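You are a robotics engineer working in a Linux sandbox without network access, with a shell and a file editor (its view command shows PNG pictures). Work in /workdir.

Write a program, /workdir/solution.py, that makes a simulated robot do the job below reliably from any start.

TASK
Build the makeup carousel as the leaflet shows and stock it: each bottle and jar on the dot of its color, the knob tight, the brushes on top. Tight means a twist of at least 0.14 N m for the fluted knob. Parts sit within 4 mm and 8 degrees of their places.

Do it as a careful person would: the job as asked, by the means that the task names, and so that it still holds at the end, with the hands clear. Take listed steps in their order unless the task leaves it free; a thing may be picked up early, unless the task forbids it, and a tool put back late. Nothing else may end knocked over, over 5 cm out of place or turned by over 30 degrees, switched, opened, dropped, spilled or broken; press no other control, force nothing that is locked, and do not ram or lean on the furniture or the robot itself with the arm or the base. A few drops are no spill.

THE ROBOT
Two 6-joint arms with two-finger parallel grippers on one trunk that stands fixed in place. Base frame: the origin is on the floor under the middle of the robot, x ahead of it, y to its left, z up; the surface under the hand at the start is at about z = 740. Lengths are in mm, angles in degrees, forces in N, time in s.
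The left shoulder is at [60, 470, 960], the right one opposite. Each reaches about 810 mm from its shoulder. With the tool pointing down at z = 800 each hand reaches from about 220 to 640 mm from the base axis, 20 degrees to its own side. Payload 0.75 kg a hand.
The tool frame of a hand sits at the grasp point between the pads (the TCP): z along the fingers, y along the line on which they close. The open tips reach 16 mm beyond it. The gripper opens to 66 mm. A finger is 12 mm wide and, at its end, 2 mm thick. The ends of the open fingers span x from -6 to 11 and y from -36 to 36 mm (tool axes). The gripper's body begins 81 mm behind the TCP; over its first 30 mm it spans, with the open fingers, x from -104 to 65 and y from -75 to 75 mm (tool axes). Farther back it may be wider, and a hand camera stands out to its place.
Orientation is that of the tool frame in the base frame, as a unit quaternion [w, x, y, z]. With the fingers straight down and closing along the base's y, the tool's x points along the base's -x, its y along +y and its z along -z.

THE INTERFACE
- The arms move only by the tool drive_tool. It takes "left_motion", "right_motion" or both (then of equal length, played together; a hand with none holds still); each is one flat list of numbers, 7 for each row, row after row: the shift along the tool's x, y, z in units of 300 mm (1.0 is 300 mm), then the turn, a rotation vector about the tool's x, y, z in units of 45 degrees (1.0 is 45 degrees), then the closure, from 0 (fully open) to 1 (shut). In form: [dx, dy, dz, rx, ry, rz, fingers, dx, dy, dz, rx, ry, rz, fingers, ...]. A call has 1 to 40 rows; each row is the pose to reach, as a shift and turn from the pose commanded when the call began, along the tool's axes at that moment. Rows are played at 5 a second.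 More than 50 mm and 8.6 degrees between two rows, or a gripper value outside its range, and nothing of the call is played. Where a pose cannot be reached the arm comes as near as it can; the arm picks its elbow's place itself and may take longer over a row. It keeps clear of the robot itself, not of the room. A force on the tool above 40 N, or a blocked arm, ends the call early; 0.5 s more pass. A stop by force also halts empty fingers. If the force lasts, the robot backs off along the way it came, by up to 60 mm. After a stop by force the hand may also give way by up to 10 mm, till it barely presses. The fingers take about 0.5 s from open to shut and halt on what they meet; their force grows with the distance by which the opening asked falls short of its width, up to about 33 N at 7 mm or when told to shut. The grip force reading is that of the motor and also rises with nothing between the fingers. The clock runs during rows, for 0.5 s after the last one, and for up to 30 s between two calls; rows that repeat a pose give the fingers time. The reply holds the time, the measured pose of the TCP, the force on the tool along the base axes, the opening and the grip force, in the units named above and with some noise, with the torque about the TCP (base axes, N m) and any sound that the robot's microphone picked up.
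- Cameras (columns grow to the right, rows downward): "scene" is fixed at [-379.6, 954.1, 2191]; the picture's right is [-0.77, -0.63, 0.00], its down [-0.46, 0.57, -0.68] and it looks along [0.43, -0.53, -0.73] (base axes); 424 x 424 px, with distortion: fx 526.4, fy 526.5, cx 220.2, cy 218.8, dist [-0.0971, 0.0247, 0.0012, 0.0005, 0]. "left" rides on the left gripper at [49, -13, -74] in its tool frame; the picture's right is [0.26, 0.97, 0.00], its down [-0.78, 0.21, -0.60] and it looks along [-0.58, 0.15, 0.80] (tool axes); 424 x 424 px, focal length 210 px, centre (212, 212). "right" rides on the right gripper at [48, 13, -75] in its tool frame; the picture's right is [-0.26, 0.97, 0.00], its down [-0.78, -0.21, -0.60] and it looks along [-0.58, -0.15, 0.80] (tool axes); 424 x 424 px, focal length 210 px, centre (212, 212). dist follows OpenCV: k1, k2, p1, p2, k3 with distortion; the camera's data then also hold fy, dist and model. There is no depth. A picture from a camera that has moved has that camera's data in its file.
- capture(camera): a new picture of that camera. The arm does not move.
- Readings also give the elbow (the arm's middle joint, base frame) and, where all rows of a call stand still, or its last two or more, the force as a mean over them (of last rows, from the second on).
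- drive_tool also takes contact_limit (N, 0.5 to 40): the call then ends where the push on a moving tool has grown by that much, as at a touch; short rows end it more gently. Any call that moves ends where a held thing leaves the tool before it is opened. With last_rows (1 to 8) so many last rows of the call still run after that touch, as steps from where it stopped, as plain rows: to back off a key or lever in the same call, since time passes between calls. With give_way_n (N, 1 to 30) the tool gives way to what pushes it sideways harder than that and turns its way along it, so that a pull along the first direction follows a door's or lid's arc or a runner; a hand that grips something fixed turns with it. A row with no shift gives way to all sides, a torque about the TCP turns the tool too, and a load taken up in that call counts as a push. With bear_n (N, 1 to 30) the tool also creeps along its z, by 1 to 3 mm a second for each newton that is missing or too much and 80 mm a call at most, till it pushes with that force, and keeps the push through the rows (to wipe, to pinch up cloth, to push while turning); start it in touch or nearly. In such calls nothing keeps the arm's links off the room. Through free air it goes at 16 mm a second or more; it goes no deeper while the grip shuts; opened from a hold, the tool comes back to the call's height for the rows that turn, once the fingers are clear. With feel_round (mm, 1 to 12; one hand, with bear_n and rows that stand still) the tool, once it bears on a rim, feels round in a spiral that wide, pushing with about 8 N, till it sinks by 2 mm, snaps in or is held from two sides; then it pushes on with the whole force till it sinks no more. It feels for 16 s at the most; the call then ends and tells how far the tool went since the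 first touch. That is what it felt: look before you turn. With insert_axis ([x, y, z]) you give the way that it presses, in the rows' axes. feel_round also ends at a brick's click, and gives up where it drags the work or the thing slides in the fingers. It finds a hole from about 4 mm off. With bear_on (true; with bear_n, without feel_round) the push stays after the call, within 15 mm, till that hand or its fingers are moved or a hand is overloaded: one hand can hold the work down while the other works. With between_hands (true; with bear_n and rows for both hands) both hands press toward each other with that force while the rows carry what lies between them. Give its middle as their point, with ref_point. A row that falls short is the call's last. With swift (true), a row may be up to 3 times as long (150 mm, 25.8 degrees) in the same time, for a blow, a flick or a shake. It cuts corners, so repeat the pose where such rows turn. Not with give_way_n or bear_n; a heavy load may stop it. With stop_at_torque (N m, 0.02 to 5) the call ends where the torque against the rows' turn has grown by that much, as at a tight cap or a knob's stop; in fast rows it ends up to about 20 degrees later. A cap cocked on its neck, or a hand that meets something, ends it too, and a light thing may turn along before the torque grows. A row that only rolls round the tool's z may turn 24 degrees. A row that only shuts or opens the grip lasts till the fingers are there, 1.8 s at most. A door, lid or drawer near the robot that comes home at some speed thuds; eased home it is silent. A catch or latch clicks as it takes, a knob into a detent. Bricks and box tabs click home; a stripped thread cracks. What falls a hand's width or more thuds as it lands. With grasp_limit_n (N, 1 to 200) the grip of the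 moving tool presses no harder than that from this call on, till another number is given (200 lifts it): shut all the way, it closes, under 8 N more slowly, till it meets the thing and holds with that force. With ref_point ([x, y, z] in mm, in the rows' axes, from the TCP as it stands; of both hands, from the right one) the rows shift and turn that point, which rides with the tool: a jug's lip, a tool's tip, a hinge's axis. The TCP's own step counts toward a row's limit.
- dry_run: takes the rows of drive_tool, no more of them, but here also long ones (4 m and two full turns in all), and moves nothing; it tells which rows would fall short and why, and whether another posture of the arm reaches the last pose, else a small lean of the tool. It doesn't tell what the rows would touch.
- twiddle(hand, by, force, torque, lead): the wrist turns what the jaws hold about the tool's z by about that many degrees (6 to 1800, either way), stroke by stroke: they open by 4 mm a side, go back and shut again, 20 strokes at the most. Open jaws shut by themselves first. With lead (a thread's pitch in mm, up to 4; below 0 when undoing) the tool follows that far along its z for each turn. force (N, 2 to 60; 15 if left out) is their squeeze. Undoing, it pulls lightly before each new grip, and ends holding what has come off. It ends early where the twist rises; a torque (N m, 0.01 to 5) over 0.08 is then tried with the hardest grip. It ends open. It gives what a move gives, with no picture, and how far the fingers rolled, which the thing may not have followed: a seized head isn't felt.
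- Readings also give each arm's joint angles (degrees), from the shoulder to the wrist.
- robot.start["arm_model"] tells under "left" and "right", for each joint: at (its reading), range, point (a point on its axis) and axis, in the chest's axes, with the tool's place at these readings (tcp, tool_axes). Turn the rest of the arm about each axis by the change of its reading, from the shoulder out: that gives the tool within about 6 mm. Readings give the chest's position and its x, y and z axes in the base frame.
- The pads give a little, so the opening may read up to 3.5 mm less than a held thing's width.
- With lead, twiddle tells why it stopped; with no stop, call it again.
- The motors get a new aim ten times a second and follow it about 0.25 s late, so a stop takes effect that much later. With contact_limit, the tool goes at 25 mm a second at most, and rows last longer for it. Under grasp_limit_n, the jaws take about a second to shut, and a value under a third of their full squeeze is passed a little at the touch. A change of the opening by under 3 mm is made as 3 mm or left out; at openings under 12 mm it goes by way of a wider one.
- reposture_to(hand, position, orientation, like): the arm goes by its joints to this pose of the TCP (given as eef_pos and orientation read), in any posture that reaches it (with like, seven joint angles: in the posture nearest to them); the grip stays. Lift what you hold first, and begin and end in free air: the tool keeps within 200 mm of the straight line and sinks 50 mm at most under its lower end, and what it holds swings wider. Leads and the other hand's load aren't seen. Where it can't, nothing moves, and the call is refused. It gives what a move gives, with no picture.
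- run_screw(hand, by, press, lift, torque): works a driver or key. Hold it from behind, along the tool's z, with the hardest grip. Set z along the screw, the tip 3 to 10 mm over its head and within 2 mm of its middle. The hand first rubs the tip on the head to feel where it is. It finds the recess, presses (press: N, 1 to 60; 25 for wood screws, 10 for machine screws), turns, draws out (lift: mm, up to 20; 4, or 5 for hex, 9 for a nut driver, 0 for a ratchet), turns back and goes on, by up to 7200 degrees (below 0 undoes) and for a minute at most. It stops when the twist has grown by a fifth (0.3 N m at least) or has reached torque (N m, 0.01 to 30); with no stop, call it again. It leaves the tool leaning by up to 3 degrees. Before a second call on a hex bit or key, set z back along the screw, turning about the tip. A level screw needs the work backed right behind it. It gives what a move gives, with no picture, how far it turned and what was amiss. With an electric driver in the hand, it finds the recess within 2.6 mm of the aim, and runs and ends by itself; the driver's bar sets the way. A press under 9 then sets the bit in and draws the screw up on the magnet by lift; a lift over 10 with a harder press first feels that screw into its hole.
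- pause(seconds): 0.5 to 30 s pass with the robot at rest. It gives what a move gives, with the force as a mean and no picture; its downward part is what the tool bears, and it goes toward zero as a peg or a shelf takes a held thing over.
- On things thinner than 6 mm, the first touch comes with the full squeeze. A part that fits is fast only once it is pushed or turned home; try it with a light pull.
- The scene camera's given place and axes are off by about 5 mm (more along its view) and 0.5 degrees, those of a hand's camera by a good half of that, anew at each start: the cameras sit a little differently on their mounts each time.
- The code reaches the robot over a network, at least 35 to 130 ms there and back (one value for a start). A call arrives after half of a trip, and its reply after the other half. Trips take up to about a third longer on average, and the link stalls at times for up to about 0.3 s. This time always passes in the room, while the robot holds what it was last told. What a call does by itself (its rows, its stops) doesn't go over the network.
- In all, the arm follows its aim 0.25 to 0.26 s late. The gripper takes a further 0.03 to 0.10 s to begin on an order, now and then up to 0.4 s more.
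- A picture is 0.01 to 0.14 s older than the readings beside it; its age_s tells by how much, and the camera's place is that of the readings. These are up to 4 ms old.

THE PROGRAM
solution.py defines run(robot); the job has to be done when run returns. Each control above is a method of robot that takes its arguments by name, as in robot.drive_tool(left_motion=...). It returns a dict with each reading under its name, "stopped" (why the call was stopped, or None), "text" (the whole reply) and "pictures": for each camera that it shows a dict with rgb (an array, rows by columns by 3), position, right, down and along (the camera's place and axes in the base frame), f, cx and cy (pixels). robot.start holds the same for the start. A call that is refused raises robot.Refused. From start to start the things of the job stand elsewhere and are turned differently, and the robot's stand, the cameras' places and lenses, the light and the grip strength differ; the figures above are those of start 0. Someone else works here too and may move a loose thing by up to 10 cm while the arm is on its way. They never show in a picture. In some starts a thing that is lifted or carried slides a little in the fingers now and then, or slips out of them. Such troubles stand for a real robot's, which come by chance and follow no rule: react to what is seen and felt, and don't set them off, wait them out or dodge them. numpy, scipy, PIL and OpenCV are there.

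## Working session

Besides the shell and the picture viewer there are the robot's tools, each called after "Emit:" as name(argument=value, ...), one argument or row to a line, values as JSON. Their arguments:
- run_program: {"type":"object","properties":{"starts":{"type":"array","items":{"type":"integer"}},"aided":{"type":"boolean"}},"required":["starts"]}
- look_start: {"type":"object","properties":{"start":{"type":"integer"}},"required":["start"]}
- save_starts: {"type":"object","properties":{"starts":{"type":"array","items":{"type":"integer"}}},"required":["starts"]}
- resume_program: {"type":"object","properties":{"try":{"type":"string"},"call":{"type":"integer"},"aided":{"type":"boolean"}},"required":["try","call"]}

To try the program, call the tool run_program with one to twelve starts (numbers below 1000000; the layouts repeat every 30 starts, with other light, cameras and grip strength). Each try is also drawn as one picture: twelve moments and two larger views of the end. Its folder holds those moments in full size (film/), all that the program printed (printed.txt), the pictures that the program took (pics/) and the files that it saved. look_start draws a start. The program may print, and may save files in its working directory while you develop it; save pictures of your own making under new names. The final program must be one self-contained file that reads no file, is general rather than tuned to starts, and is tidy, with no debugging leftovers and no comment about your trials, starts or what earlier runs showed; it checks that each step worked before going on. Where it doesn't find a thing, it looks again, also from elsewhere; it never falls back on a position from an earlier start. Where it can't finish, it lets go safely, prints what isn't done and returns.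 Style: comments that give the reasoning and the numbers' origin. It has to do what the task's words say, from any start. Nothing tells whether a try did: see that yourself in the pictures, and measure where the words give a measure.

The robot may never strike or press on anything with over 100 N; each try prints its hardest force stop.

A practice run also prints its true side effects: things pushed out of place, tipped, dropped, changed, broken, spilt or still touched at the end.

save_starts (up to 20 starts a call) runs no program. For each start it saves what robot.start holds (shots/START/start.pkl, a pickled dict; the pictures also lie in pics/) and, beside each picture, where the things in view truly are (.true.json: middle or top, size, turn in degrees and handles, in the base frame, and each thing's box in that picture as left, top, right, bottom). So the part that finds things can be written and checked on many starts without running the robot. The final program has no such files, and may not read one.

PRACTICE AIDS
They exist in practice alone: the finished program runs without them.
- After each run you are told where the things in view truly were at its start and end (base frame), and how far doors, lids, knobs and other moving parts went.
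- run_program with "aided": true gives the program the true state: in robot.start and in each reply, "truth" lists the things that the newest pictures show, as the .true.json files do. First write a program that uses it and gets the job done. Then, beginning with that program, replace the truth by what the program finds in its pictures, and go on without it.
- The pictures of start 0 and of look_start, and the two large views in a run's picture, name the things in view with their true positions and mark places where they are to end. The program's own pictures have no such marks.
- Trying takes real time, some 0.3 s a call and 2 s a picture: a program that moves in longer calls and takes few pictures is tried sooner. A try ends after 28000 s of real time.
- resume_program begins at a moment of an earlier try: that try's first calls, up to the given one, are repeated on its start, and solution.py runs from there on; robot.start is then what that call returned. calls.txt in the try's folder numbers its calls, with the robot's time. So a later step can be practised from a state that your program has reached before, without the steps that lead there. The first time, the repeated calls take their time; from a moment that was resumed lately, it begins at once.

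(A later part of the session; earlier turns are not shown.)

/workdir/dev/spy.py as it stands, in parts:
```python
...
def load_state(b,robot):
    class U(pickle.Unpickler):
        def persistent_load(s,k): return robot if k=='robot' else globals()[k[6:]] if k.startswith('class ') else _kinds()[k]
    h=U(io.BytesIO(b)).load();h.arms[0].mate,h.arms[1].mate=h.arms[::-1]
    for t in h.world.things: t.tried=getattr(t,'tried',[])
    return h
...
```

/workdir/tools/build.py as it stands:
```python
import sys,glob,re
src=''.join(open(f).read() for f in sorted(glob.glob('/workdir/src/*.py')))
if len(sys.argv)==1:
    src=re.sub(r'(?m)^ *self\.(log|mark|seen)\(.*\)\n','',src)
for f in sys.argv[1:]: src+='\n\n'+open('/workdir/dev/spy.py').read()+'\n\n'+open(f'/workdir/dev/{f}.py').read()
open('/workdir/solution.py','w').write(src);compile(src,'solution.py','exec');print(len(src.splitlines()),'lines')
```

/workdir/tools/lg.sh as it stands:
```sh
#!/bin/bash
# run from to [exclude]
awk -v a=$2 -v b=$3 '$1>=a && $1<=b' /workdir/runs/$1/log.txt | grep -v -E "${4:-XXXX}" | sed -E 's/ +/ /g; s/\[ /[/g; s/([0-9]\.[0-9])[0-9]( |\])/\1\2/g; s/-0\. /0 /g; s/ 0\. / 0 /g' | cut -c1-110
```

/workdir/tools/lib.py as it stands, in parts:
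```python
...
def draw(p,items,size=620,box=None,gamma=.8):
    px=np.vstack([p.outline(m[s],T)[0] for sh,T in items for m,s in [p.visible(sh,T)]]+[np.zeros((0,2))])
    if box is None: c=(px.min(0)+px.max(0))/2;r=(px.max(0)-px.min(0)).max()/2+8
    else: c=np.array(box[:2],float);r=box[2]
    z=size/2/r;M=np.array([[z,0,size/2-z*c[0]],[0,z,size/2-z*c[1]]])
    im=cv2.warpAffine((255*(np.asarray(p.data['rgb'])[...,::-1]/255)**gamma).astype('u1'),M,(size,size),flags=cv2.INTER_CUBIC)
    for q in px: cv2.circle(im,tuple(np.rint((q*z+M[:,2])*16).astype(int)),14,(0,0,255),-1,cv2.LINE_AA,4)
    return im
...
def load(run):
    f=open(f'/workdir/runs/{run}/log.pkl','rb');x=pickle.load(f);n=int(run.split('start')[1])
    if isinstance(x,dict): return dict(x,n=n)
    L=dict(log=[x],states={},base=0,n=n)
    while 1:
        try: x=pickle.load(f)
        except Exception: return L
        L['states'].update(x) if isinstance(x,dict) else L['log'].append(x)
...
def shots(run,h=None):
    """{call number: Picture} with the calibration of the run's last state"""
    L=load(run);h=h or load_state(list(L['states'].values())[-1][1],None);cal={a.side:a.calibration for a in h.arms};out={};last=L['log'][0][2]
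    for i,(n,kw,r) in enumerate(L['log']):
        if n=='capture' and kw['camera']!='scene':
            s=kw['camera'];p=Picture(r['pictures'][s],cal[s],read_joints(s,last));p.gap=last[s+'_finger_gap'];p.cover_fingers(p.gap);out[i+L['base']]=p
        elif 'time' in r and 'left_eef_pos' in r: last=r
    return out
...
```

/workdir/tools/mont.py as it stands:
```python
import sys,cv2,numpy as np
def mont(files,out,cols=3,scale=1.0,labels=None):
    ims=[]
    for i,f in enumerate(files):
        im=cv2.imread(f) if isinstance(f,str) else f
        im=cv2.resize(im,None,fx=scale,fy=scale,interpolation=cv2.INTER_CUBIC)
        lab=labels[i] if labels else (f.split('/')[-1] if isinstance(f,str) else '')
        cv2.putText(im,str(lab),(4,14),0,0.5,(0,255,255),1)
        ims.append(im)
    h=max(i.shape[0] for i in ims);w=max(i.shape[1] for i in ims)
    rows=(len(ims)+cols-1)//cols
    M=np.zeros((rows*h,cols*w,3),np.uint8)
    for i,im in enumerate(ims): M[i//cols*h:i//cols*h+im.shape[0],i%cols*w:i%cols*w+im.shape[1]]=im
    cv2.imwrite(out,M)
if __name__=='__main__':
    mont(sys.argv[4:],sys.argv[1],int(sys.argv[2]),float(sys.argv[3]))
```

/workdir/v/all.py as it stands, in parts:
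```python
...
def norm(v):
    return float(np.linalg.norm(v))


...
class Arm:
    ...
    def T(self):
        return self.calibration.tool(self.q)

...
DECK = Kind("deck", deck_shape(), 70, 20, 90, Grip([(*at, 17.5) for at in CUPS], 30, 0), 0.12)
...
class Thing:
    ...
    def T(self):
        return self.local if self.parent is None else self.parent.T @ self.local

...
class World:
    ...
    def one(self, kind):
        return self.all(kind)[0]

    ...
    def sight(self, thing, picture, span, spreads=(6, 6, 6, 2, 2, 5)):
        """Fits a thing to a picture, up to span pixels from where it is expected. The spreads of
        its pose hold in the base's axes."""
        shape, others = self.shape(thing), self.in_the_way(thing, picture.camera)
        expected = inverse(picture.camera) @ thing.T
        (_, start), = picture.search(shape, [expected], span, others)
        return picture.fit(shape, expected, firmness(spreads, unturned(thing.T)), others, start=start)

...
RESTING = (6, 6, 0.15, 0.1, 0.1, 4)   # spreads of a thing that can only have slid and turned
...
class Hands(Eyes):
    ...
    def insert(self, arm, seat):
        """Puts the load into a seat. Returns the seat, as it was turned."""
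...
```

View /workdir/runs/038_start55/film.png

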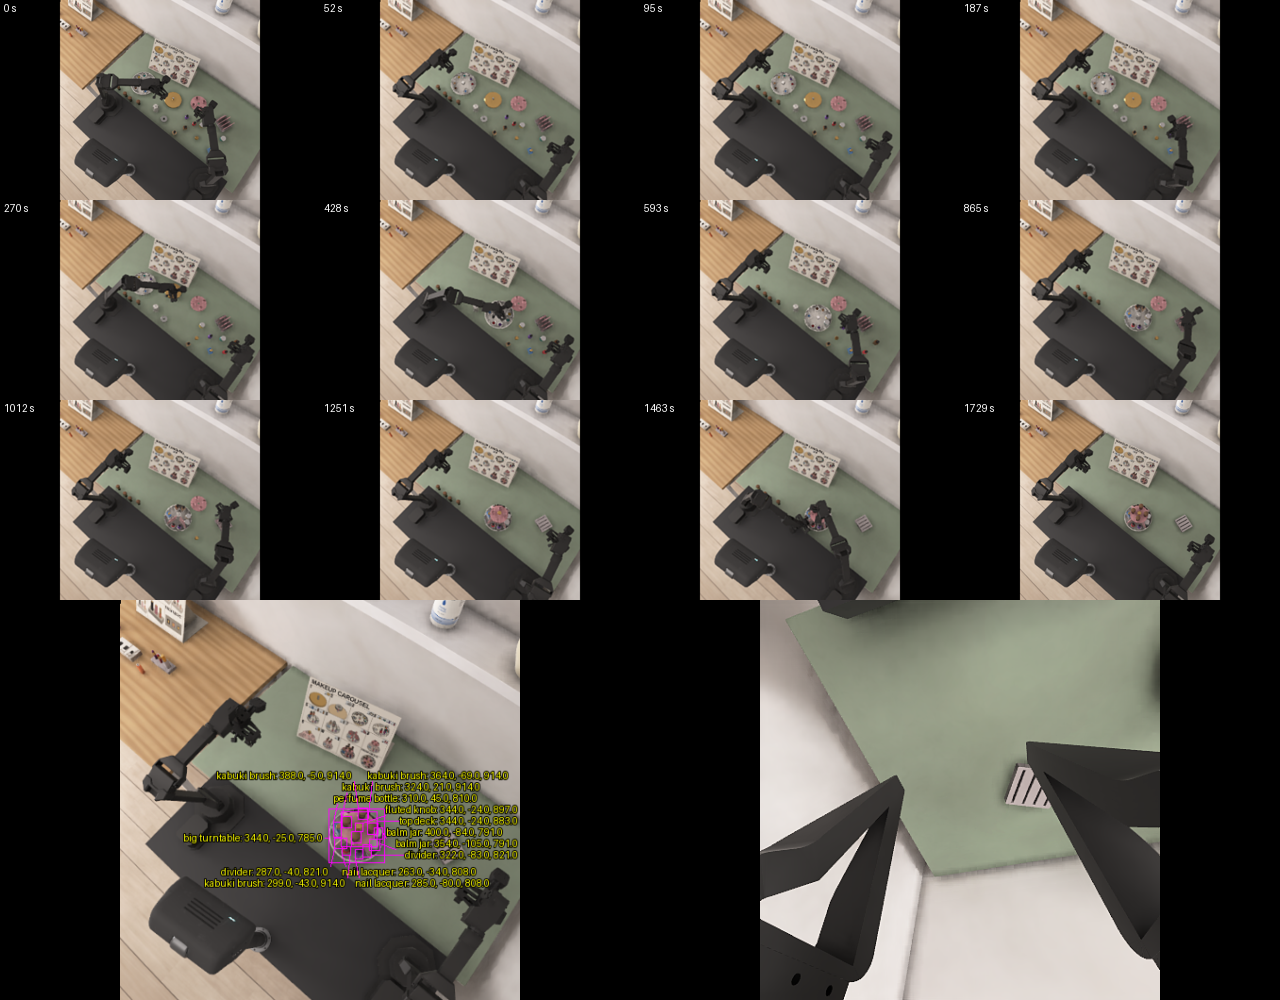

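```bash
cd /workdir; ls runs/038_start55; cp solution.py v/solution_038.py; tail -3 runs/038_start55/calls.txt | cut -c1-200; python3 tools/build.py full
```

```text
calls.txt
film
film.png
pics
printed.txt
solution.py
1010 1722.5 s capture
1011 1727.3 s drive_tool
1012 1728.5 s drive_tool
2611 lines
```

Emit:
run_program(
  starts=[60,62,66,68,70,71,80,82,86,87],
  aided=true,
)

```text
start 60: the program ran to its end; ended at 1581 s after 948 calls; force stops 0; side effects: none; picture: runs/039_start60/film.png
truly, at the start (base frame, mm): carousel foot middle [556.0, -73.0, 766.0], turned -91.0 degrees; glide ring middle [406.0, -239.0, 746.0], turned -111.0 degrees; big turntable middle [445.0, 191.0, 759.0], turned -89.0 degrees; nail lacquer middle [319.0, -371.0, 777.0], turned -127.0 degrees; nail lacquer middle [334.0, -449.0, 777.0], turned 37.0 degrees; balm jar middle [421.0, -139.0, 760.0], turned 176.0 degrees; balm jar middle [526.0, -587.0, 760.0], turned 145.0 degrees; foundation bottle middle [298.0, -202.0, 781.0], turned 89.0 degrees; foundation bottle middle [244.0, -381.0, 781.0], turned -79.0 degrees; perfume bottle middle [356.0, -519.0, 779.0], turned -39.0 degrees; grooved column middle [286.0, -44.0, 801.0], turned -9.0 degrees; divider middle [491.0, -403.0, 794.0], turned 0.0 degrees; divider middle [491.0, -431.0, 794.0], turned 180.0 degrees; divider middle [491.0, -459.0, 794.0], turned 0.0 degrees; divider middle [491.0, -487.0, 794.0], turned 180.0 degrees; top deck middle [555.0, -294.0, 750.0], turned 174.0 degrees
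truly, at the end (base frame, mm): big turntable middle [376.0, -58.0, 785.0], turned -18.0 degrees; nail lacquer middle [388.0, -139.0, 808.0], turned -159.0 degrees; balm jar middle [457.0, -45.0, 791.0], turned 29.0 degrees; balm jar middle [433.0, 0.0, 791.0], turned 85.0 degrees; foundation bottle middle [363.0, 22.0, 812.0], turned -21.0 degrees; foundation bottle middle [318.0, -1.0, 812.0], turned 73.0 degrees; perfume bottle middle [307.0, -94.0, 810.0], turned -18.0 degrees; grooved column middle [376.0, -58.0, 832.0], turned -109.0 degrees; divider middle [395.0, 1.0, 821.0], turned 73.0 degrees; divider middle [318.0, -39.0, 821.0], turned 163.0 degrees; top deck middle [375.0, -58.0, 883.0], turned 162.0 degrees; kabuki brush middle [332.0, -79.0, 914.0], turned 137.0 degrees; kabuki brush middle [419.0, -35.0, 914.0], turned -31.0 degrees; kabuki brush middle [397.0, -100.0, 914.0], turned 54.0 degrees; kabuki brush middle [354.0, -14.0, 914.0], turned -134.0 degrees; fluted knob middle [376.0, -58.0, 897.0], turned 88.0 degrees
226 Try 1 with the yellow jar: the yellow jar is not where it was.
948 The carousel is built and stocked.

start 62: the program ran to its end; ended at 1692 s after 1060 calls; force stops 0; side effects: none; picture: runs/039_start62/film.png
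truly, at the start (base frame, mm): carousel foot middle [576.0, 60.0, 766.0], turned -15.0 degrees; glide ring middle [323.0, 60.0, 746.0], turned 87.0 degrees; big turntable middle [503.0, 411.0, 759.0], turned 79.0 degrees; nail lacquer middle [408.0, -98.0, 777.0], turned 52.0 degrees; nail lacquer middle [393.0, -406.0, 777.0], turned -7.0 degrees; balm jar middle [512.0, -84.0, 760.0], turned -22.0 degrees; balm jar middle [451.0, -457.0, 760.0], turned 14.0 degrees; foundation bottle middle [371.0, -326.0, 781.0], turned 89.0 degrees; foundation bottle middle [292.0, -42.0, 781.0], turned 4.0 degrees; perfume bottle middle [645.0, -383.0, 779.0], turned 54.0 degrees; grooved column middle [394.0, 133.0, 801.0], turned -90.0 degrees; divider middle [541.0, -303.0, 794.0], turned 0.0 degrees; divider middle [541.0, -331.0, 794.0], turned -180.0 degrees; divider middle [541.0, -359.0, 794.0], turned 0.0 degrees; divider middle [541.0, -387.0, 794.0], turned -180.0 degrees; top deck middle [674.0, -160.0, 750.0], turned 72.0 degrees
truly, at the end (base frame, mm): big turntable middle [338.0, -32.0, 785.0], turned -28.0 degrees; nail lacquer middle [337.0, -113.0, 808.0], turned 38.0 degrees; balm jar middle [405.0, 15.0, 791.0], turned -24.0 degrees; foundation bottle middle [340.0, 48.0, 812.0], turned 63.0 degrees; foundation bottle middle [291.0, 34.0, 812.0], turned -26.0 degrees; perfume bottle middle [265.0, -56.0, 810.0], turned 153.0 degrees; divider middle [309.0, -87.0, 821.0], turned -117.0 degrees; divider middle [367.0, 21.0, 821.0], turned 63.0 degrees; divider middle [285.0, -4.0, 821.0], turned 152.0 degrees; top deck middle [338.0, -32.0, 883.0], turned 63.0 degrees; kabuki brush middle [353.0, -78.0, 914.0], turned -92.0 degrees; kabuki brush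 middle [292.0, -46.0, 914.0], turned 7.0 degrees; kabuki brush middle [384.0, -17.0, 914.0], turned 171.0 degrees; kabuki brush middle [323.0, 14.0, 914.0], turned -153.0 degrees; fluted knob middle [338.0, -32.0, 897.0], turned 41.0 degrees; divider holder middle [541.0, -345.0, 750.0], turned 0.0 degrees
621 Try 1 with the divider: the divider sticks.
1060 The carousel is built and stocked.

start 66: the program ran to its end; ended at 1693 s after 990 calls; force stops 0; side effects: none; picture: runs/039_start66/film.png
truly, at the start (base frame, mm): carousel foot middle [423.0, 30.0, 766.0], turned -89.0 degrees; glide ring middle [266.0, -159.0, 746.0], turned 179.0 degrees; big turntable middle [443.0, 306.0, 759.0], turned -11.0 degrees; nail lacquer middle [306.0, -89.0, 777.0], turned 42.0 degrees; nail lacquer middle [250.0, -335.0, 777.0], turned -92.0 degrees; balm jar middle [387.0, -95.0, 760.0], turned 121.0 degrees; balm jar middle [273.0, -235.0, 760.0], turned -82.0 degrees; foundation bottle middle [631.0, -398.0, 781.0], turned -142.0 degrees; foundation bottle middle [355.0, -163.0, 781.0], turned 117.0 degrees; perfume bottle middle [426.0, -272.0, 779.0], turned -102.0 degrees; grooved column middle [238.0, 76.0, 801.0], turned -88.0 degrees; divider middle [523.0, -309.0, 794.0], turned 7.0 degrees; divider middle [526.0, -337.0, 794.0], turned -173.0 degrees; divider middle [530.0, -364.0, 794.0], turned 7.0 degrees; divider middle [534.0, -392.0, 794.0], turned -173.0 degrees; top deck middle [549.0, -161.0, 750.0], turned 160.0 degrees
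truly, at the end (base frame, mm): big turntable middle [353.0, -37.0, 785.0], turned -109.0 degrees; nail lacquer middle [273.0, -48.0, 808.0], turned -31.0 degrees; nail lacquer middle [295.0, -94.0, 808.0], turned 173.0 degrees; balm jar middle [364.0, -117.0, 791.0], turned 67.0 degrees; foundation bottle middle [412.0, 20.0, 812.0], turned 71.0 degrees; perfume bottle middle [318.0, 33.0, 810.0], turned 73.0 degrees; grooved column middle [353.0, -37.0, 832.0], turned 159.0 degrees; divider middle [373.0, 21.0, 821.0], turned 71.0 degrees; divider middle [332.0, -95.0, 821.0], turned -109.0 degrees; top deck middle [353.0, -36.0, 883.0], turned 161.0 degrees; kabuki brush middle [374.0, -80.0, 914.0], turned -93.0 degrees; kabuki brush middle [333.0, 8.0, 914.0], turned -25.0 degrees; kabuki brush middle [397.0, -15.0, 914.0], turned -151.0 degrees; kabuki brush middle [310.0, -57.0, 914.0], turned 148.0 degrees; fluted knob middle [353.0, -37.0, 897.0], turned 57.0 degrees; divider holder middle [528.0, -351.0, 750.0], turned 7.0 degrees
220 Try 1 with the yellow jar: the yellow jar is not where it was.
990 The carousel is built and stocked.

start 68: the program ran to its end; ended at 1515 s after 835 calls; force stops 0; side effects: none; picture: runs/039_start68/film.png
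truly, at the start (base frame, mm): carousel foot middle [607.0, 108.0, 766.0], turned 81.0 degrees; glide ring middle [368.0, -97.0, 746.0], turned 149.0 degrees; big turntable middle [581.0, 393.0, 759.0], turned -97.0 degrees; nail lacquer middle [448.0, 5.0, 777.0], turned -80.0 degrees; nail lacquer middle [550.0, -39.0, 777.0], turned -48.0 degrees; balm jar middle [494.0, -407.0, 760.0], turned 72.0 degrees; balm jar middle [345.0, -257.0, 760.0], turned -110.0 degrees; foundation bottle middle [481.0, -174.0, 781.0], turned -111.0 degrees; foundation bottle middle [474.0, -272.0, 781.0], turned -130.0 degrees; perfume bottle middle [401.0, -187.0, 779.0], turned -10.0 degrees; grooved column middle [376.0, 153.0, 801.0], turned 164.0 degrees; divider middle [636.0, -326.0, 794.0], turned 4.0 degrees; divider middle [638.0, -354.0, 794.0], turned -176.0 degrees; divider middle [640.0, -382.0, 794.0], turned 4.0 degrees; divider middle [642.0, -410.0, 794.0], turned -176.0 degrees; top deck middle [670.0, -194.0, 750.0], turned -103.0 degrees
truly, at the end (base frame, mm): big turntable middle [366.0, -37.0, 785.0], turned -17.0 degrees; nail lacquer middle [380.0, -117.0, 808.0], turned 73.0 degrees; nail lacquer middle [425.0, -93.0, 808.0], turned 140.0 degrees; balm jar middle [446.0, -24.0, 791.0], turned 91.0 degrees; balm jar middle [423.0, 22.0, 791.0], turned -158.0 degrees; foundation bottle middle [353.0, 44.0, 812.0], turned -17.0 degrees; foundation bottle middle [308.0, 19.0, 812.0], turned 163.0 degrees; perfume bottle middle [298.0, -74.0, 810.0], turned -19.0 degrees; grooved column middle [366.0, -36.0, 832.0], turned -107.0 degrees; divider middle [384.0, 22.0, 821.0], turned 73.0 degrees; divider middle [308.0, -18.0, 821.0], turned 163.0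 degrees; divider middle [424.0, -54.0, 821.0], turned -18.0 degrees; divider middle [348.0, -94.0, 821.0], turned -107.0 degrees; top deck middle [749.0, -180.0, 750.0], turned -102.0 degrees; kabuki brush middle [384.0, 426.0, 775.0], turned 176.0 degrees; kabuki brush middle [365.0, 298.0, 775.0], turned -43.0 degrees
801 Try 3 with the deck: the deck is not where it was.
808 Try 4 with the deck: the deck is not where it was.
815 Try 5 with the deck: the deck is not where it was.
823 Try 6 with the deck: the deck is not where it was.
832 Try 7 with the deck: the deck is not where it was.
833 Giving up: the deck would not go into its place.
835 Not done: the deck is not in its place; the brush is not in its place; the brush is not in its place; the brush is not in its place; the brush is not in its

start 70: the program ran to its end; ended at 1721 s after 1006 calls; force stops 0; side effects: none; picture: runs/039_start70/film.png
truly, at the start (base frame, mm): carousel foot middle [517.0, 90.0, 766.0], turned -175.0 degrees; glide ring middle [363.0, -23.0, 746.0], turned 119.0 degrees; big turntable middle [456.0, 349.0, 759.0], turned 97.0 degrees; nail lacquer middle [273.0, 182.0, 777.0], turned -114.0 degrees; nail lacquer middle [369.0, -101.0, 777.0], turned 18.0 degrees; balm jar middle [253.0, 58.0, 760.0], turned -140.0 degrees; balm jar middle [410.0, -286.0, 760.0], turned -32.0 degrees; foundation bottle middle [437.0, -187.0, 781.0], turned 179.0 degrees; foundation bottle middle [261.0, -216.0, 781.0], turned -110.0 degrees; perfume bottle middle [363.0, -196.0, 779.0], turned -145.0 degrees; grooved column middle [351.0, 175.0, 801.0], turned -35.0 degrees; divider middle [512.0, -291.0, 794.0], turned 33.0 degrees; divider middle [527.0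, -314.0, 794.0], turned -147.0 degrees; divider middle [542.0, -338.0, 794.0], turned 33.0 degrees; divider middle [557.0, -361.0, 794.0], turned -147.0 degrees; top deck middle [620.0, -131.0, 750.0], turned 174.0 degrees
truly, at the end (base frame, mm): big turntable middle [350.0, -26.0, 785.0], turned -27.0 degrees; nail lacquer middle [349.0, -107.0, 808.0], turned 151.0 degrees; nail lacquer middle [398.0, -91.0, 808.0], turned -3.0 degrees; foundation bottle middle [350.0, 56.0, 812.0], turned 153.0 degrees; foundation bottle middle [302.0, 40.0, 812.0], turned 152.0 degrees; perfume bottle middle [277.0, -51.0, 810.0], turned 153.0 degrees; divider middle [405.0, -54.0, 821.0], turned -27.0 degrees; divider middle [295.0, 2.0, 821.0], turned 154.0 degrees; divider middle [378.0, 29.0, 821.0], turned 63.0 degrees; divider middle [322.0, -80.0, 821.0], turned -117.0 degrees; top deck middle [350.0, -25.0, 883.0], turned 151.0 degrees; kabuki brush middle [336.0, 22.0, 914.0], turned 121.0 degrees; kabuki brush middle [303.0, -38.0, 914.0], turned -51.0 degrees; kabuki brush middle [397.0, -11.0, 914.0], turned 23.0 degrees; kabuki brush middle [363.0, -71.0, 914.0], turned 121.0 degrees; fluted knob middle [350.0, -26.0, 897.0], turned -53.0 degrees
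1006 The carousel is built and stocked.

start 71: the program ran to its end; ended at 1670 s after 1009 calls; force stops 0; side effects: none; picture: runs/039_start71/film.png
truly, at the start (base frame, mm): carousel foot middle [465.0, 92.0, 766.0], turned 1.0 degrees; glide ring middle [325.0, 12.0, 746.0], turned -89.0 degrees; big turntable middle [447.0, 436.0, 759.0], turned -2.0 degrees; nail lacquer middle [383.0, -132.0, 777.0], turned -101.0 degrees; nail lacquer middle [296.0, -333.0, 777.0], turned 22.0 degrees; balm jar middle [394.0, 235.0, 760.0], turned 18.0 degrees; balm jar middle [399.0, -200.0, 760.0], turned -50.0 degrees; foundation bottle middle [290.0, -225.0, 781.0], turned 56.0 degrees; foundation bottle middle [312.0, 201.0, 781.0], turned 48.0 degrees; perfume bottle middle [424.0, -344.0, 779.0], turned -175.0 degrees; grooved column middle [326.0, 277.0, 801.0], turned -81.0 degrees; divider middle [556.0, -232.0, 794.0], turned -21.0 degrees; divider middle [546.0, -258.0, 794.0], turned 159.0 degrees; divider middle [536.0, -284.0, 794.0], turned -21.0 degrees; divider middle [526.0, -310.0, 794.0], turned 159.0 degrees; top deck middle [522.0, -101.0, 750.0], turned -81.0 degrees
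truly, at the end (base frame, mm): big turntable middle [306.0, 0.0, 785.0], turned 46.0 degrees; nail lacquer middle [384.0, -24.0, 808.0], turned -104.0 degrees; nail lacquer middle [382.0, 28.0, 808.0], turned -57.0 degrees; balm jar middle [330.0, 78.0, 791.0], turned 63.0 degrees; balm jar middle [279.0, 77.0, 791.0], turned -63.0 degrees; foundation bottle middle [228.0, 25.0, 812.0], turned 46.0 degrees; foundation bottle middle [229.0, -27.0, 812.0], turned 46.0 degrees; perfume bottle middle [309.0, -77.0, 810.0], turned -134.0 degrees; divider middle [263.0, -44.0, 821.0], turned -133.0 degrees; divider middle [262.0, 43.0, 821.0], turned 136.0 degrees; divider middle [350.0, -42.0, 821.0], turned -44.0 degrees; top deck middle [306.0, 0.0, 883.0], turned -137.0 degrees; kabuki brush middle [355.0, -1.0, 914.0], turned 8.0 degrees; kabuki brush middle [257.0, 2.0, 914.0], turned 42.0 degrees; kabuki brush middle [304.0, -48.0, 914.0], turned -64.0 degrees; kabuki brush middle [308.0, 49.0, 914.0], turned -114.0 degrees
1009 The carousel is built and stocked.

start 80: the program ran to its end; ended at 1614 s after 957 calls; force stops 0; side effects: none; picture: runs/039_start80/film.png
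truly, at the start (base frame, mm): carousel foot middle [499.0, 155.0, 766.0], turned -99.0 degrees; glide ring middle [308.0, 22.0, 746.0], turned 122.0 degrees; big turntable middle [512.0, 414.0, 759.0], turned -66.0 degrees; nail lacquer middle [471.0, -283.0, 777.0], turned 133.0 degrees; nail lacquer middle [417.0, -211.0, 777.0], turned -18.0 degrees; balm jar middle [657.0, 114.0, 760.0], turned 160.0 degrees; balm jar middle [338.0, -200.0, 760.0], turned 35.0 degrees; foundation bottle middle [317.0, -119.0, 781.0], turned 117.0 degrees; foundation bottle middle [403.0, -93.0, 781.0], turned -178.0 degrees; perfume bottle middle [379.0, -342.0, 779.0], turned 18.0 degrees; grooved column middle [323.0, 264.0, 801.0], turned -93.0 degrees; divider middle [565.0, -246.0, 794.0], turned 9.0 degrees; divider middle [570.0, -273.0, 794.0], turned -171.0 degrees; divider middle [574.0, -301.0, 794.0], turned 9.0 degrees; divider middle [579.0, -329.0, 794.0], turned -171.0 degrees; top deck middle [532.0, -77.0, 750.0], turned -60.0 degrees
truly, at the end (base frame, mm): big turntable middle [330.0, -36.0, 785.0], turned -26.0 degrees; balm jar middle [412.0, -36.0, 791.0], turned 104.0 degrees; balm jar middle [395.0, 13.0, 791.0], turned -39.0 degrees; foundation bottle middle [330.0, 45.0, 812.0], turned 66.0 degrees; foundation bottle middle [282.0, 29.0, 812.0], turned 155.0 degrees; perfume bottle middle [257.0, -62.0, 810.0], turned -26.0 degrees; grooved column middle [330.0, -36.0, 832.0], turned -28.0 degrees; divider middle [357.0, 19.0, 821.0], turned 64.0 degrees; divider middle [303.0, -91.0, 821.0], turned -116.0 degrees; divider middle [275.0, -8.0, 821.0], turned 154.0 degrees; top deck middle [330.0, -36.0, 883.0], turned -31.0 degrees; kabuki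 brush middle [283.0, -48.0, 914.0], turned 98.0 degrees; kabuki brush middle [377.0, -24.0, 914.0], turned -11.0 degrees; kabuki brush middle [342.0, -82.0, 914.0], turned 24.0 degrees; kabuki brush middle [318.0, 12.0, 914.0], turned -29.0 degrees; fluted knob middle [330.0, -36.0, 897.0], turned 157.0 degrees
957 The carousel is built and stocked.

start 82: the program ran to its end; ended at 1787 s after 1045 calls; force stops 0; side effects: none; picture: runs/039_start82/film.png
truly, at the start (base frame, mm): carousel foot middle [532.0, 119.0, 766.0], turned 31.0 degrees; glide ring middle [324.0, -86.0, 746.0], turned 32.0 degrees; big turntable middle [509.0, 449.0, 759.0], turned 6.0 degrees; nail lacquer middle [560.0, -59.0, 777.0], turned -51.0 degrees; nail lacquer middle [436.0, -73.0, 777.0], turned -97.0 degrees; balm jar middle [383.0, 106.0, 760.0], turned -140.0 degrees; balm jar middle [314.0, -367.0, 760.0], turned -2.0 degrees; foundation bottle middle [492.0, -122.0, 781.0], turned -57.0 degrees; foundation bottle middle [329.0, -210.0, 781.0], turned -87.0 degrees; perfume bottle middle [454.0, -318.0, 779.0], turned -91.0 degrees; grooved column middle [336.0, 189.0, 801.0], turned -72.0 degrees; divider middle [558.0, -281.0, 794.0], turned 19.0 degrees; divider middle [568.0, -308.0, 794.0], turned -161.0 degrees; divider middle [577.0, -334.0, 794.0], turned 19.0 degrees; divider middle [586.0, -361.0, 794.0], turned -161.0 degrees; top deck middle [679.0, -107.0, 750.0], turned 179.0 degrees
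truly, at the end (base frame, mm): big turntable middle [347.0, -25.0, 785.0], turned -108.0 degrees; nail lacquer middle [268.0, -38.0, 808.0], turned -131.0 degrees; nail lacquer middle [291.0, -83.0, 808.0], turned -178.0 degrees; balm jar middle [360.0, -106.0, 791.0], turned 147.0 degrees; foundation bottle middle [428.0, -13.0, 812.0], turned -19.0 degrees; foundation bottle middle [404.0, 33.0, 812.0], turned -108.0 degrees; perfume bottle middle [310.0, 43.0, 810.0], turned -107.0 degrees; divider middle [366.0, 33.0, 821.0], turned 73.0 degrees; divider middle [328.0, -83.0, 821.0], turned -108.0 degrees; divider middle [290.0, -6.0, 821.0], turned 163.0 degrees; top deck middle [347.0, -25.0, 883.0], turned -113.0 degrees; kabuki brush middle [366.0, -71.0, 914.0], turned -1.0 degrees; kabuki brush middle [302.0, -43.0, 914.0], turned 76.0 degrees; kabuki brush middle [393.0, -6.0, 914.0], turned 73.0 degrees; kabuki brush middle [330.0, 20.0, 914.0], turned -162.0 degrees; fluted knob middle [347.0, -25.0, 897.0], turned -180.0 degrees
1045 The carousel is built and stocked.

start 86: the program ran to its end; ended at 1657 s after 992 calls; force stops 0; side effects: none; picture: runs/039_start86/film.png
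truly, at the start (base frame, mm): carousel foot middle [508.0, 69.0, 766.0], turned 167.0 degrees; glide ring middle [334.0, -43.0, 746.0], turned -91.0 degrees; big turntable middle [493.0, 329.0, 759.0], turned -85.0 degrees; nail lacquer middle [336.0, 45.0, 777.0], turned 35.0 degrees; nail lacquer middle [431.0, -425.0, 777.0], turned 93.0 degrees; balm jar middle [646.0, -16.0, 760.0], turned -109.0 degrees; balm jar middle [329.0, -361.0, 760.0], turned 74.0 degrees; foundation bottle middle [442.0, -201.0, 781.0], turned -56.0 degrees; foundation bottle middle [406.0, -263.0, 781.0], turned -41.0 degrees; perfume bottle middle [410.0, -89.0, 779.0], turned -35.0 degrees; grooved column middle [293.0, 209.0, 801.0], turned 166.0 degrees; divider middle [566.0, -294.0, 794.0], turned 6.0 degrees; divider middle [569.0, -322.0, 794.0], turned -174.0 degrees; divider middle [571.0, -350.0, 794.0], turned 6.0 degrees; divider middle [574.0, -377.0, 794.0], turned -174.0 degrees; top deck middle [582.0, -141.0, 750.0], turned -88.0 degrees
truly, at the end (base frame, mm): big turntable middle [327.0, -56.0, 785.0], turned -21.0 degrees; nail lacquer middle [335.0, -137.0, 808.0], turned 109.0 degrees; nail lacquer middle [382.0, -116.0, 808.0], turned 65.0 degrees; balm jar middle [408.0, -48.0, 791.0], turned -180.0 degrees; balm jar middle [387.0, -1.0, 791.0], turned -144.0 degrees; foundation bottle middle [319.0, 26.0, 812.0], turned -21.0 degrees; foundation bottle middle [272.0, 4.0, 812.0], turned 68.0 degrees; perfume bottle middle [256.0, -89.0, 810.0], turned 158.0 degrees; divider middle [348.0, 1.0, 821.0], turned 69.0 degrees; divider middle [269.0, -33.0, 821.0], turned 159.0 degrees; divider middle [304.0, -113.0, 821.0], turned -111.0 degrees; top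 deck middle [326.0, -55.0, 883.0], turned -24.0 degrees; kabuki brush middle [371.0, -38.0, 914.0], turned 75.0 degrees; kabuki brush middle [309.0, -9.0, 914.0], turned -47.0 degrees; kabuki brush middle [281.0, -73.0, 914.0], turned 127.0 degrees; kabuki brush middle [344.0, -100.0, 914.0], turned 43.0 degrees
624 Try 1 with the deck: the deck is not where it was.
992 The carousel is built and stocked.

start 87: the program ran to its end; ended at 1806 s after 1031 calls; force stops 0; side effects: none; picture: runs/039_start87/film.png
truly, at the start (base frame, mm): carousel foot middle [501.0, 115.0, 766.0], turned -176.0 degrees; glide ring middle [296.0, -70.0, 746.0], turned -72.0 degrees; big turntable middle [457.0, 419.0, 759.0], turned 69.0 degrees; nail lacquer middle [243.0, -187.0, 777.0], turned -167.0 degrees; nail lacquer middle [493.0, -444.0, 777.0], turned 109.0 degrees; balm jar middle [391.0, -18.0, 760.0], turned -68.0 degrees; balm jar middle [297.0, -368.0, 760.0], turned -67.0 degrees; foundation bottle middle [415.0, -324.0, 781.0], turned 152.0 degrees; foundation bottle middle [383.0, -157.0, 781.0], turned 57.0 degrees; perfume bottle middle [343.0, 66.0, 779.0], turned 13.0 degrees; grooved column middle [243.0, 230.0, 801.0], turned -76.0 degrees; divider middle [565.0, -261.0, 794.0], turned -15.0 degrees; divider middle [557.0, -288.0, 794.0], turned 165.0 degrees; divider middle [550.0, -315.0, 794.0], turned -15.0 degrees; divider middle [542.0, -342.0, 794.0], turned 165.0 degrees; top deck middle [585.0, -90.0, 750.0], turned 106.0 degrees
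truly, at the end (base frame, mm): big turntable middle [322.0, -11.0, 785.0], turned -22.0 degrees; nail lacquer middle [327.0, -92.0, 808.0], turned -157.0 degrees; balm jar middle [384.0, 42.0, 791.0], turned -126.0 degrees; foundation bottle middle [316.0, 70.0, 812.0], turned -110.0 degrees; foundation bottle middle [270.0, 51.0, 812.0], turned 67.0 degrees; perfume bottle middle [250.0, -42.0, 810.0], turned 157.0 degrees; divider middle [345.0, 44.0, 821.0], turned 68.0 degrees; divider middle [298.0, -68.0, 821.0], turned -112.0 degrees; divider middle [265.0, 12.0, 821.0], turned 158.0 degrees; top deck middle [322.0, -11.0, 883.0], turned 62.0 degrees; kabuki brush middle [335.0, -57.0, 914.0], turned 140.0 degrees; kabuki brush middle [275.0, -25.0, 914.0], turned -27.0 degrees; kabuki brush middle [369.0, 3.0, 914.0], turned -16.0 degrees; kabuki brush middle [308.0, 35.0, 914.0], turned -96.0 degrees; fluted knob middle [322.0, -11.0, 897.0], turned -175.0 degrees; divider holder middle [554.0, -302.0, 750.0], turned -15.0 degrees
641 Try 1 with the deck: the deck slipped out of the fingers.
1031 The carousel is built and stocked.
```

```bash
cd /workdir; grep -n -E "MARK divider4|SAY" runs/039_start68/log.txt | head; tools/lg.sh 039_start68 755 812 | head -70
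```

```text
6:63 SAY Try 1 with the perfume: the perfume slipped out of the fingers.
17:93 SAY Try 2 with the perfume: there was no way to move the perfume.
26:114 SAY Try 3 with the perfume: there was no way to move the perfume.
90:291 SAY Try 1 with the turntable: the turntable slipped out of the fingers.
425:778 MARK divider4 1783 103 249
429:785 SAY Try 1 with the deck: the deck is not where it was.
437:794 SAY Try 2 with the deck: the deck is not where it was.
443:801 SAY Try 3 with the deck: the deck is not where it was.
449:808 SAY Try 4 with the deck: the deck is not where it was.
455:815 SAY Try 5 with the deck: the deck is not where it was.
760 held left [0.1 0 0.6 0 -0.0 0 ] 0.8 0.49
760 rocked [0.3 -0.1 -0.0 0.0 0.3 -1.6] 0.6 0.26
760 lie [-1.5 0.9 93.7 -0.1 -0.0 1.8] 0.4 [2.1, 2.1, 4.0]
761 lowered 60 [-0.6 -0.1 60.1 -0.0 0.2 0.1] [12.4, 18.7, 1.2]
762 lowered 50 [0.3 -0.2 50.9 -0.2 0.0 0 ] [0.5, 1.4, 3.8]
763 lowered 41 [-0.4 -0.1 42.6 -0.0 0.1 0 ] [10.5, 13.7, 0.8]
764 lowered 33 [0.7 -0.2 32.8 -0.2 -0.0 -0.1] [1.4, 0.2, 3.3]
765 lowered 23 [-0.7 0.0 21.7 0.1 0.2 -0.1] [3.6, 3.2, 4.0]
766 lowered 12 [-0.2 0.7 11.7 -0.0 0.0 0.2] [2.1, 2.2, 2.7]
767 lowered 2 [0.1 -0.9 0.5 -0.2 -0.0 0.1] [2.8, 3.4, 2.9]
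769 held left [0.8 0 1.1 0 0.3 0 ] 0.6 0.35
769 slid? [0.8 0 1.1 0 0.3 0 ] 0.7 0.36
769 spot turntable [0.0 0.1 0.0 -0.1 ] 0.7 0.28
771 lowered 12 [0 0.6 12.7 0.1 0.0 0.0] [1.2, 2.4, 2.4]
772 lowered 3 [0.1 0.9 3.5 0.1 0.1 -0.1] [1.7, 1.5, 3.6]
773 lowered -2 [0.0 0.9 -1.4 0.1 0.1 -0.0] [2.2, 1.6, 7.3]
775 held left [-0.6 0 0.1 0 0.0 0 ] 0.7 0.21
775 rocked [0.3 0.0 0 -0.1 -0.3 1.0] 0.7 0.27
775 lie [-0.3 0.8 -1.1 0.2 0.6 -1.1] 0.3 [-2.1, -2.2, 2.0]
778 spot turntable [-0.0 -0.0 -0.0 -1.4] 0.7 0.2
778 after [0.0 0.2 -2.0 0.1 -0.1 3.4] 0.9 0.21
778 MARK divider4 1783 103 249
778 plan deck right 0.3 20
783 spot deck [0.2 0.5 0.2 0 ] 0.7 0.72
785 spot deck [2.4 -7.8 0.0 26.4] 0.2 0.57
785 SAY Try 1 with the deck: the deck is not where it was.
786 MARK trouble5 1800 104 249
788 spot deck [10.6 2.1 0 0.5] 0.2 0.74
790 spot deck [8.1 -0.5 0 0.7 ] 0.2 0.72
790 spot deck [1.5 -2.2 0.1 0.1] 0.7 0.73
790 plan deck right 2.0 44
792 spot deck [1.0 -0.7 0.1 -0.0] 0.6 0.71
794 spot deck [-0.0 0.4 0.3 0.2 ] 0.4 0.55
794 SAY Try 2 with the deck: the deck is not where it was.
795 MARK trouble6 1815 105 249
797 spot deck [-1.0 1.0 0.1 0.1] 0.7 0.73
797 plan deck right 2.6 44
799 spot deck [-0.7 -1.0 0.1 -0.2] 0.7 0.71
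801 spot deck [0.1 -0.6 0.4 0.6] 0.4 0.61
801 SAY Try 3 with the deck: the deck is not where it was.
802 MARK trouble7 1827 106 249
804 spot deck [0.8 1.1 0.1 0.1] 0.7 0.73
804 stow deck right 5.5 [430. -310.] 44
806 spot deck [0.9 -0.7 0.1 -0.2] 0.7 0.71
808 spot deck [-0.9 -1.3 0.3 -0.5] 0.4 0.55
808 SAY Try 4 with the deck: the deck is not where it was.
809 MARK trouble8 1844 109 249
811 spot deck [0.0 1.0 0.1 0.3] 0.7 0.73
811 stow deck right 6.0 [430. -310.] 44
```

```bash
cd /workdir && cat > v/g1.py <<'EOF'
import sys;sys.path.insert(0,'/workdir/tools')
from lib import *
run='039_start68';L=load(run);ims=[]
for key,calls in (('trouble6',(790,792,794)),('trouble8',(804,806,808))):
    h=load_state(L['states'][key][1],None);S=shots(run,h);t=h.world.one(DECK)
    for c in calls:
        p=S[c];f=h.world.sight(t,p,5,RESTING);ims.append(draw(p,[(t.kind.shape,f.T)],420));print(c,f.match,f.visible,norm(f.T[:3,3]))
cv2.imwrite('/workdir/v/a.png',np.vstack([np.hstack(ims[:3]),np.hstack(ims[3:])]))
EOF
python3 v/g1.py; tools/lg.sh 039_start68 49 140 "lowered" | head -50
```

```text
790 0.7511737089201878 0.718381112984823 375.6849316437928
792 0.6968973747016707 0.7065767284991569 329.8689434913451
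794 0.48923076923076925 0.5480607082630692 156.4511874236781
804 0.7348837209302326 0.7251264755480608 328.8782257843012
806 0.7326968973747017 0.7065767284991569 328.87003944181623
808 0.4601226993865031 0.5497470489038786 157.29840437614774
49 MARK survey1 208 33 249
49 stow perfume right 0.0 [385. -370.] 0
52 spot perfume [-0.1 0.0 -0.0 -1.6] 0.9 0.73
54 spot perfume [-0.2 -0.2 -0.0 -0.6] 0.9 0.76
61 grip 17.8 [-0.2 -0.6 -0.2 -0.4 0.0 0.0]
63 SAY Try 1 with the perfume: the perfume slipped out of the fingers.
64 MARK trouble1 236 33 249
69 spot perfume [-1.3 7.5 0 2.3] 0.2 0.78
72 spot perfume [-4.3 7.4 0 -4.8] 0.2 0.77
72 spot perfume [-0.0 0.2 0.0 -0.0] 0.9 0.64
72 stow tan foundation right 0.0 [385. -370.] 0
76 spot tan foundation [4.2 1.1 0.0 -10.1 ] 0.9 0.77
78 spot tan foundation [-0.4 -0.2 0.0 -1.3] 0.8 0.62
85 grip 17.8 [-0.4 -0.3 -0.5 0.2 -0.2 -0.1]
88 held right [-0.1 -0.0 -0.1 -0.6 0.2 -0.7] 0.9 0.45
93 SAY Try 2 with the perfume: there was no way to move the perfume.
94 MARK trouble2 292 46 249
98 spot perfume [-0.0 -0.2 0.4 -0.0] 0.7 0.73
98 stow brown foundation right 0.0 [415. -475.] 0
100 spot brown foundation [0.0 0.6 0 1.7] 0.8 0.77
102 spot brown foundation [0.3 -0.1 0 -0.0] 0.8 0.74
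106 grip 17.8 [-0.1 0.4 0.3 -0.2 0.0 0.4]
109 held right [0.2 0.1 0.0 0.2 -0.3 -2.7] 0.8 0.55
114 SAY Try 3 with the perfume: there was no way to move the perfume.
115 MARK trouble3 328 48 249
119 spot perfume [-0.0 0.2 -0.5 -0.0] 0.7 0.73
119 stow perfume right 0.9 [475. -250.] 75
121 spot perfume [0. -0.3 -0.3 -0.0] 0.8 0.76
123 spot perfume [-0.1 -0.2 0.0 0.0] 0.7 0.57
127 grip 18.1 [0.3 0.2 0.5 -0.2 0.1 0.0]
131 held right [-0.7 -0.3 -0.4 1.3 1.1 -0.3] 0.9 0.39
136 stow purple lacquer right 0.8 [550. -505.] 28
140 spot purple lacquer [0.2 -0.0 -0.0 0 ] 0.9 0.8
```

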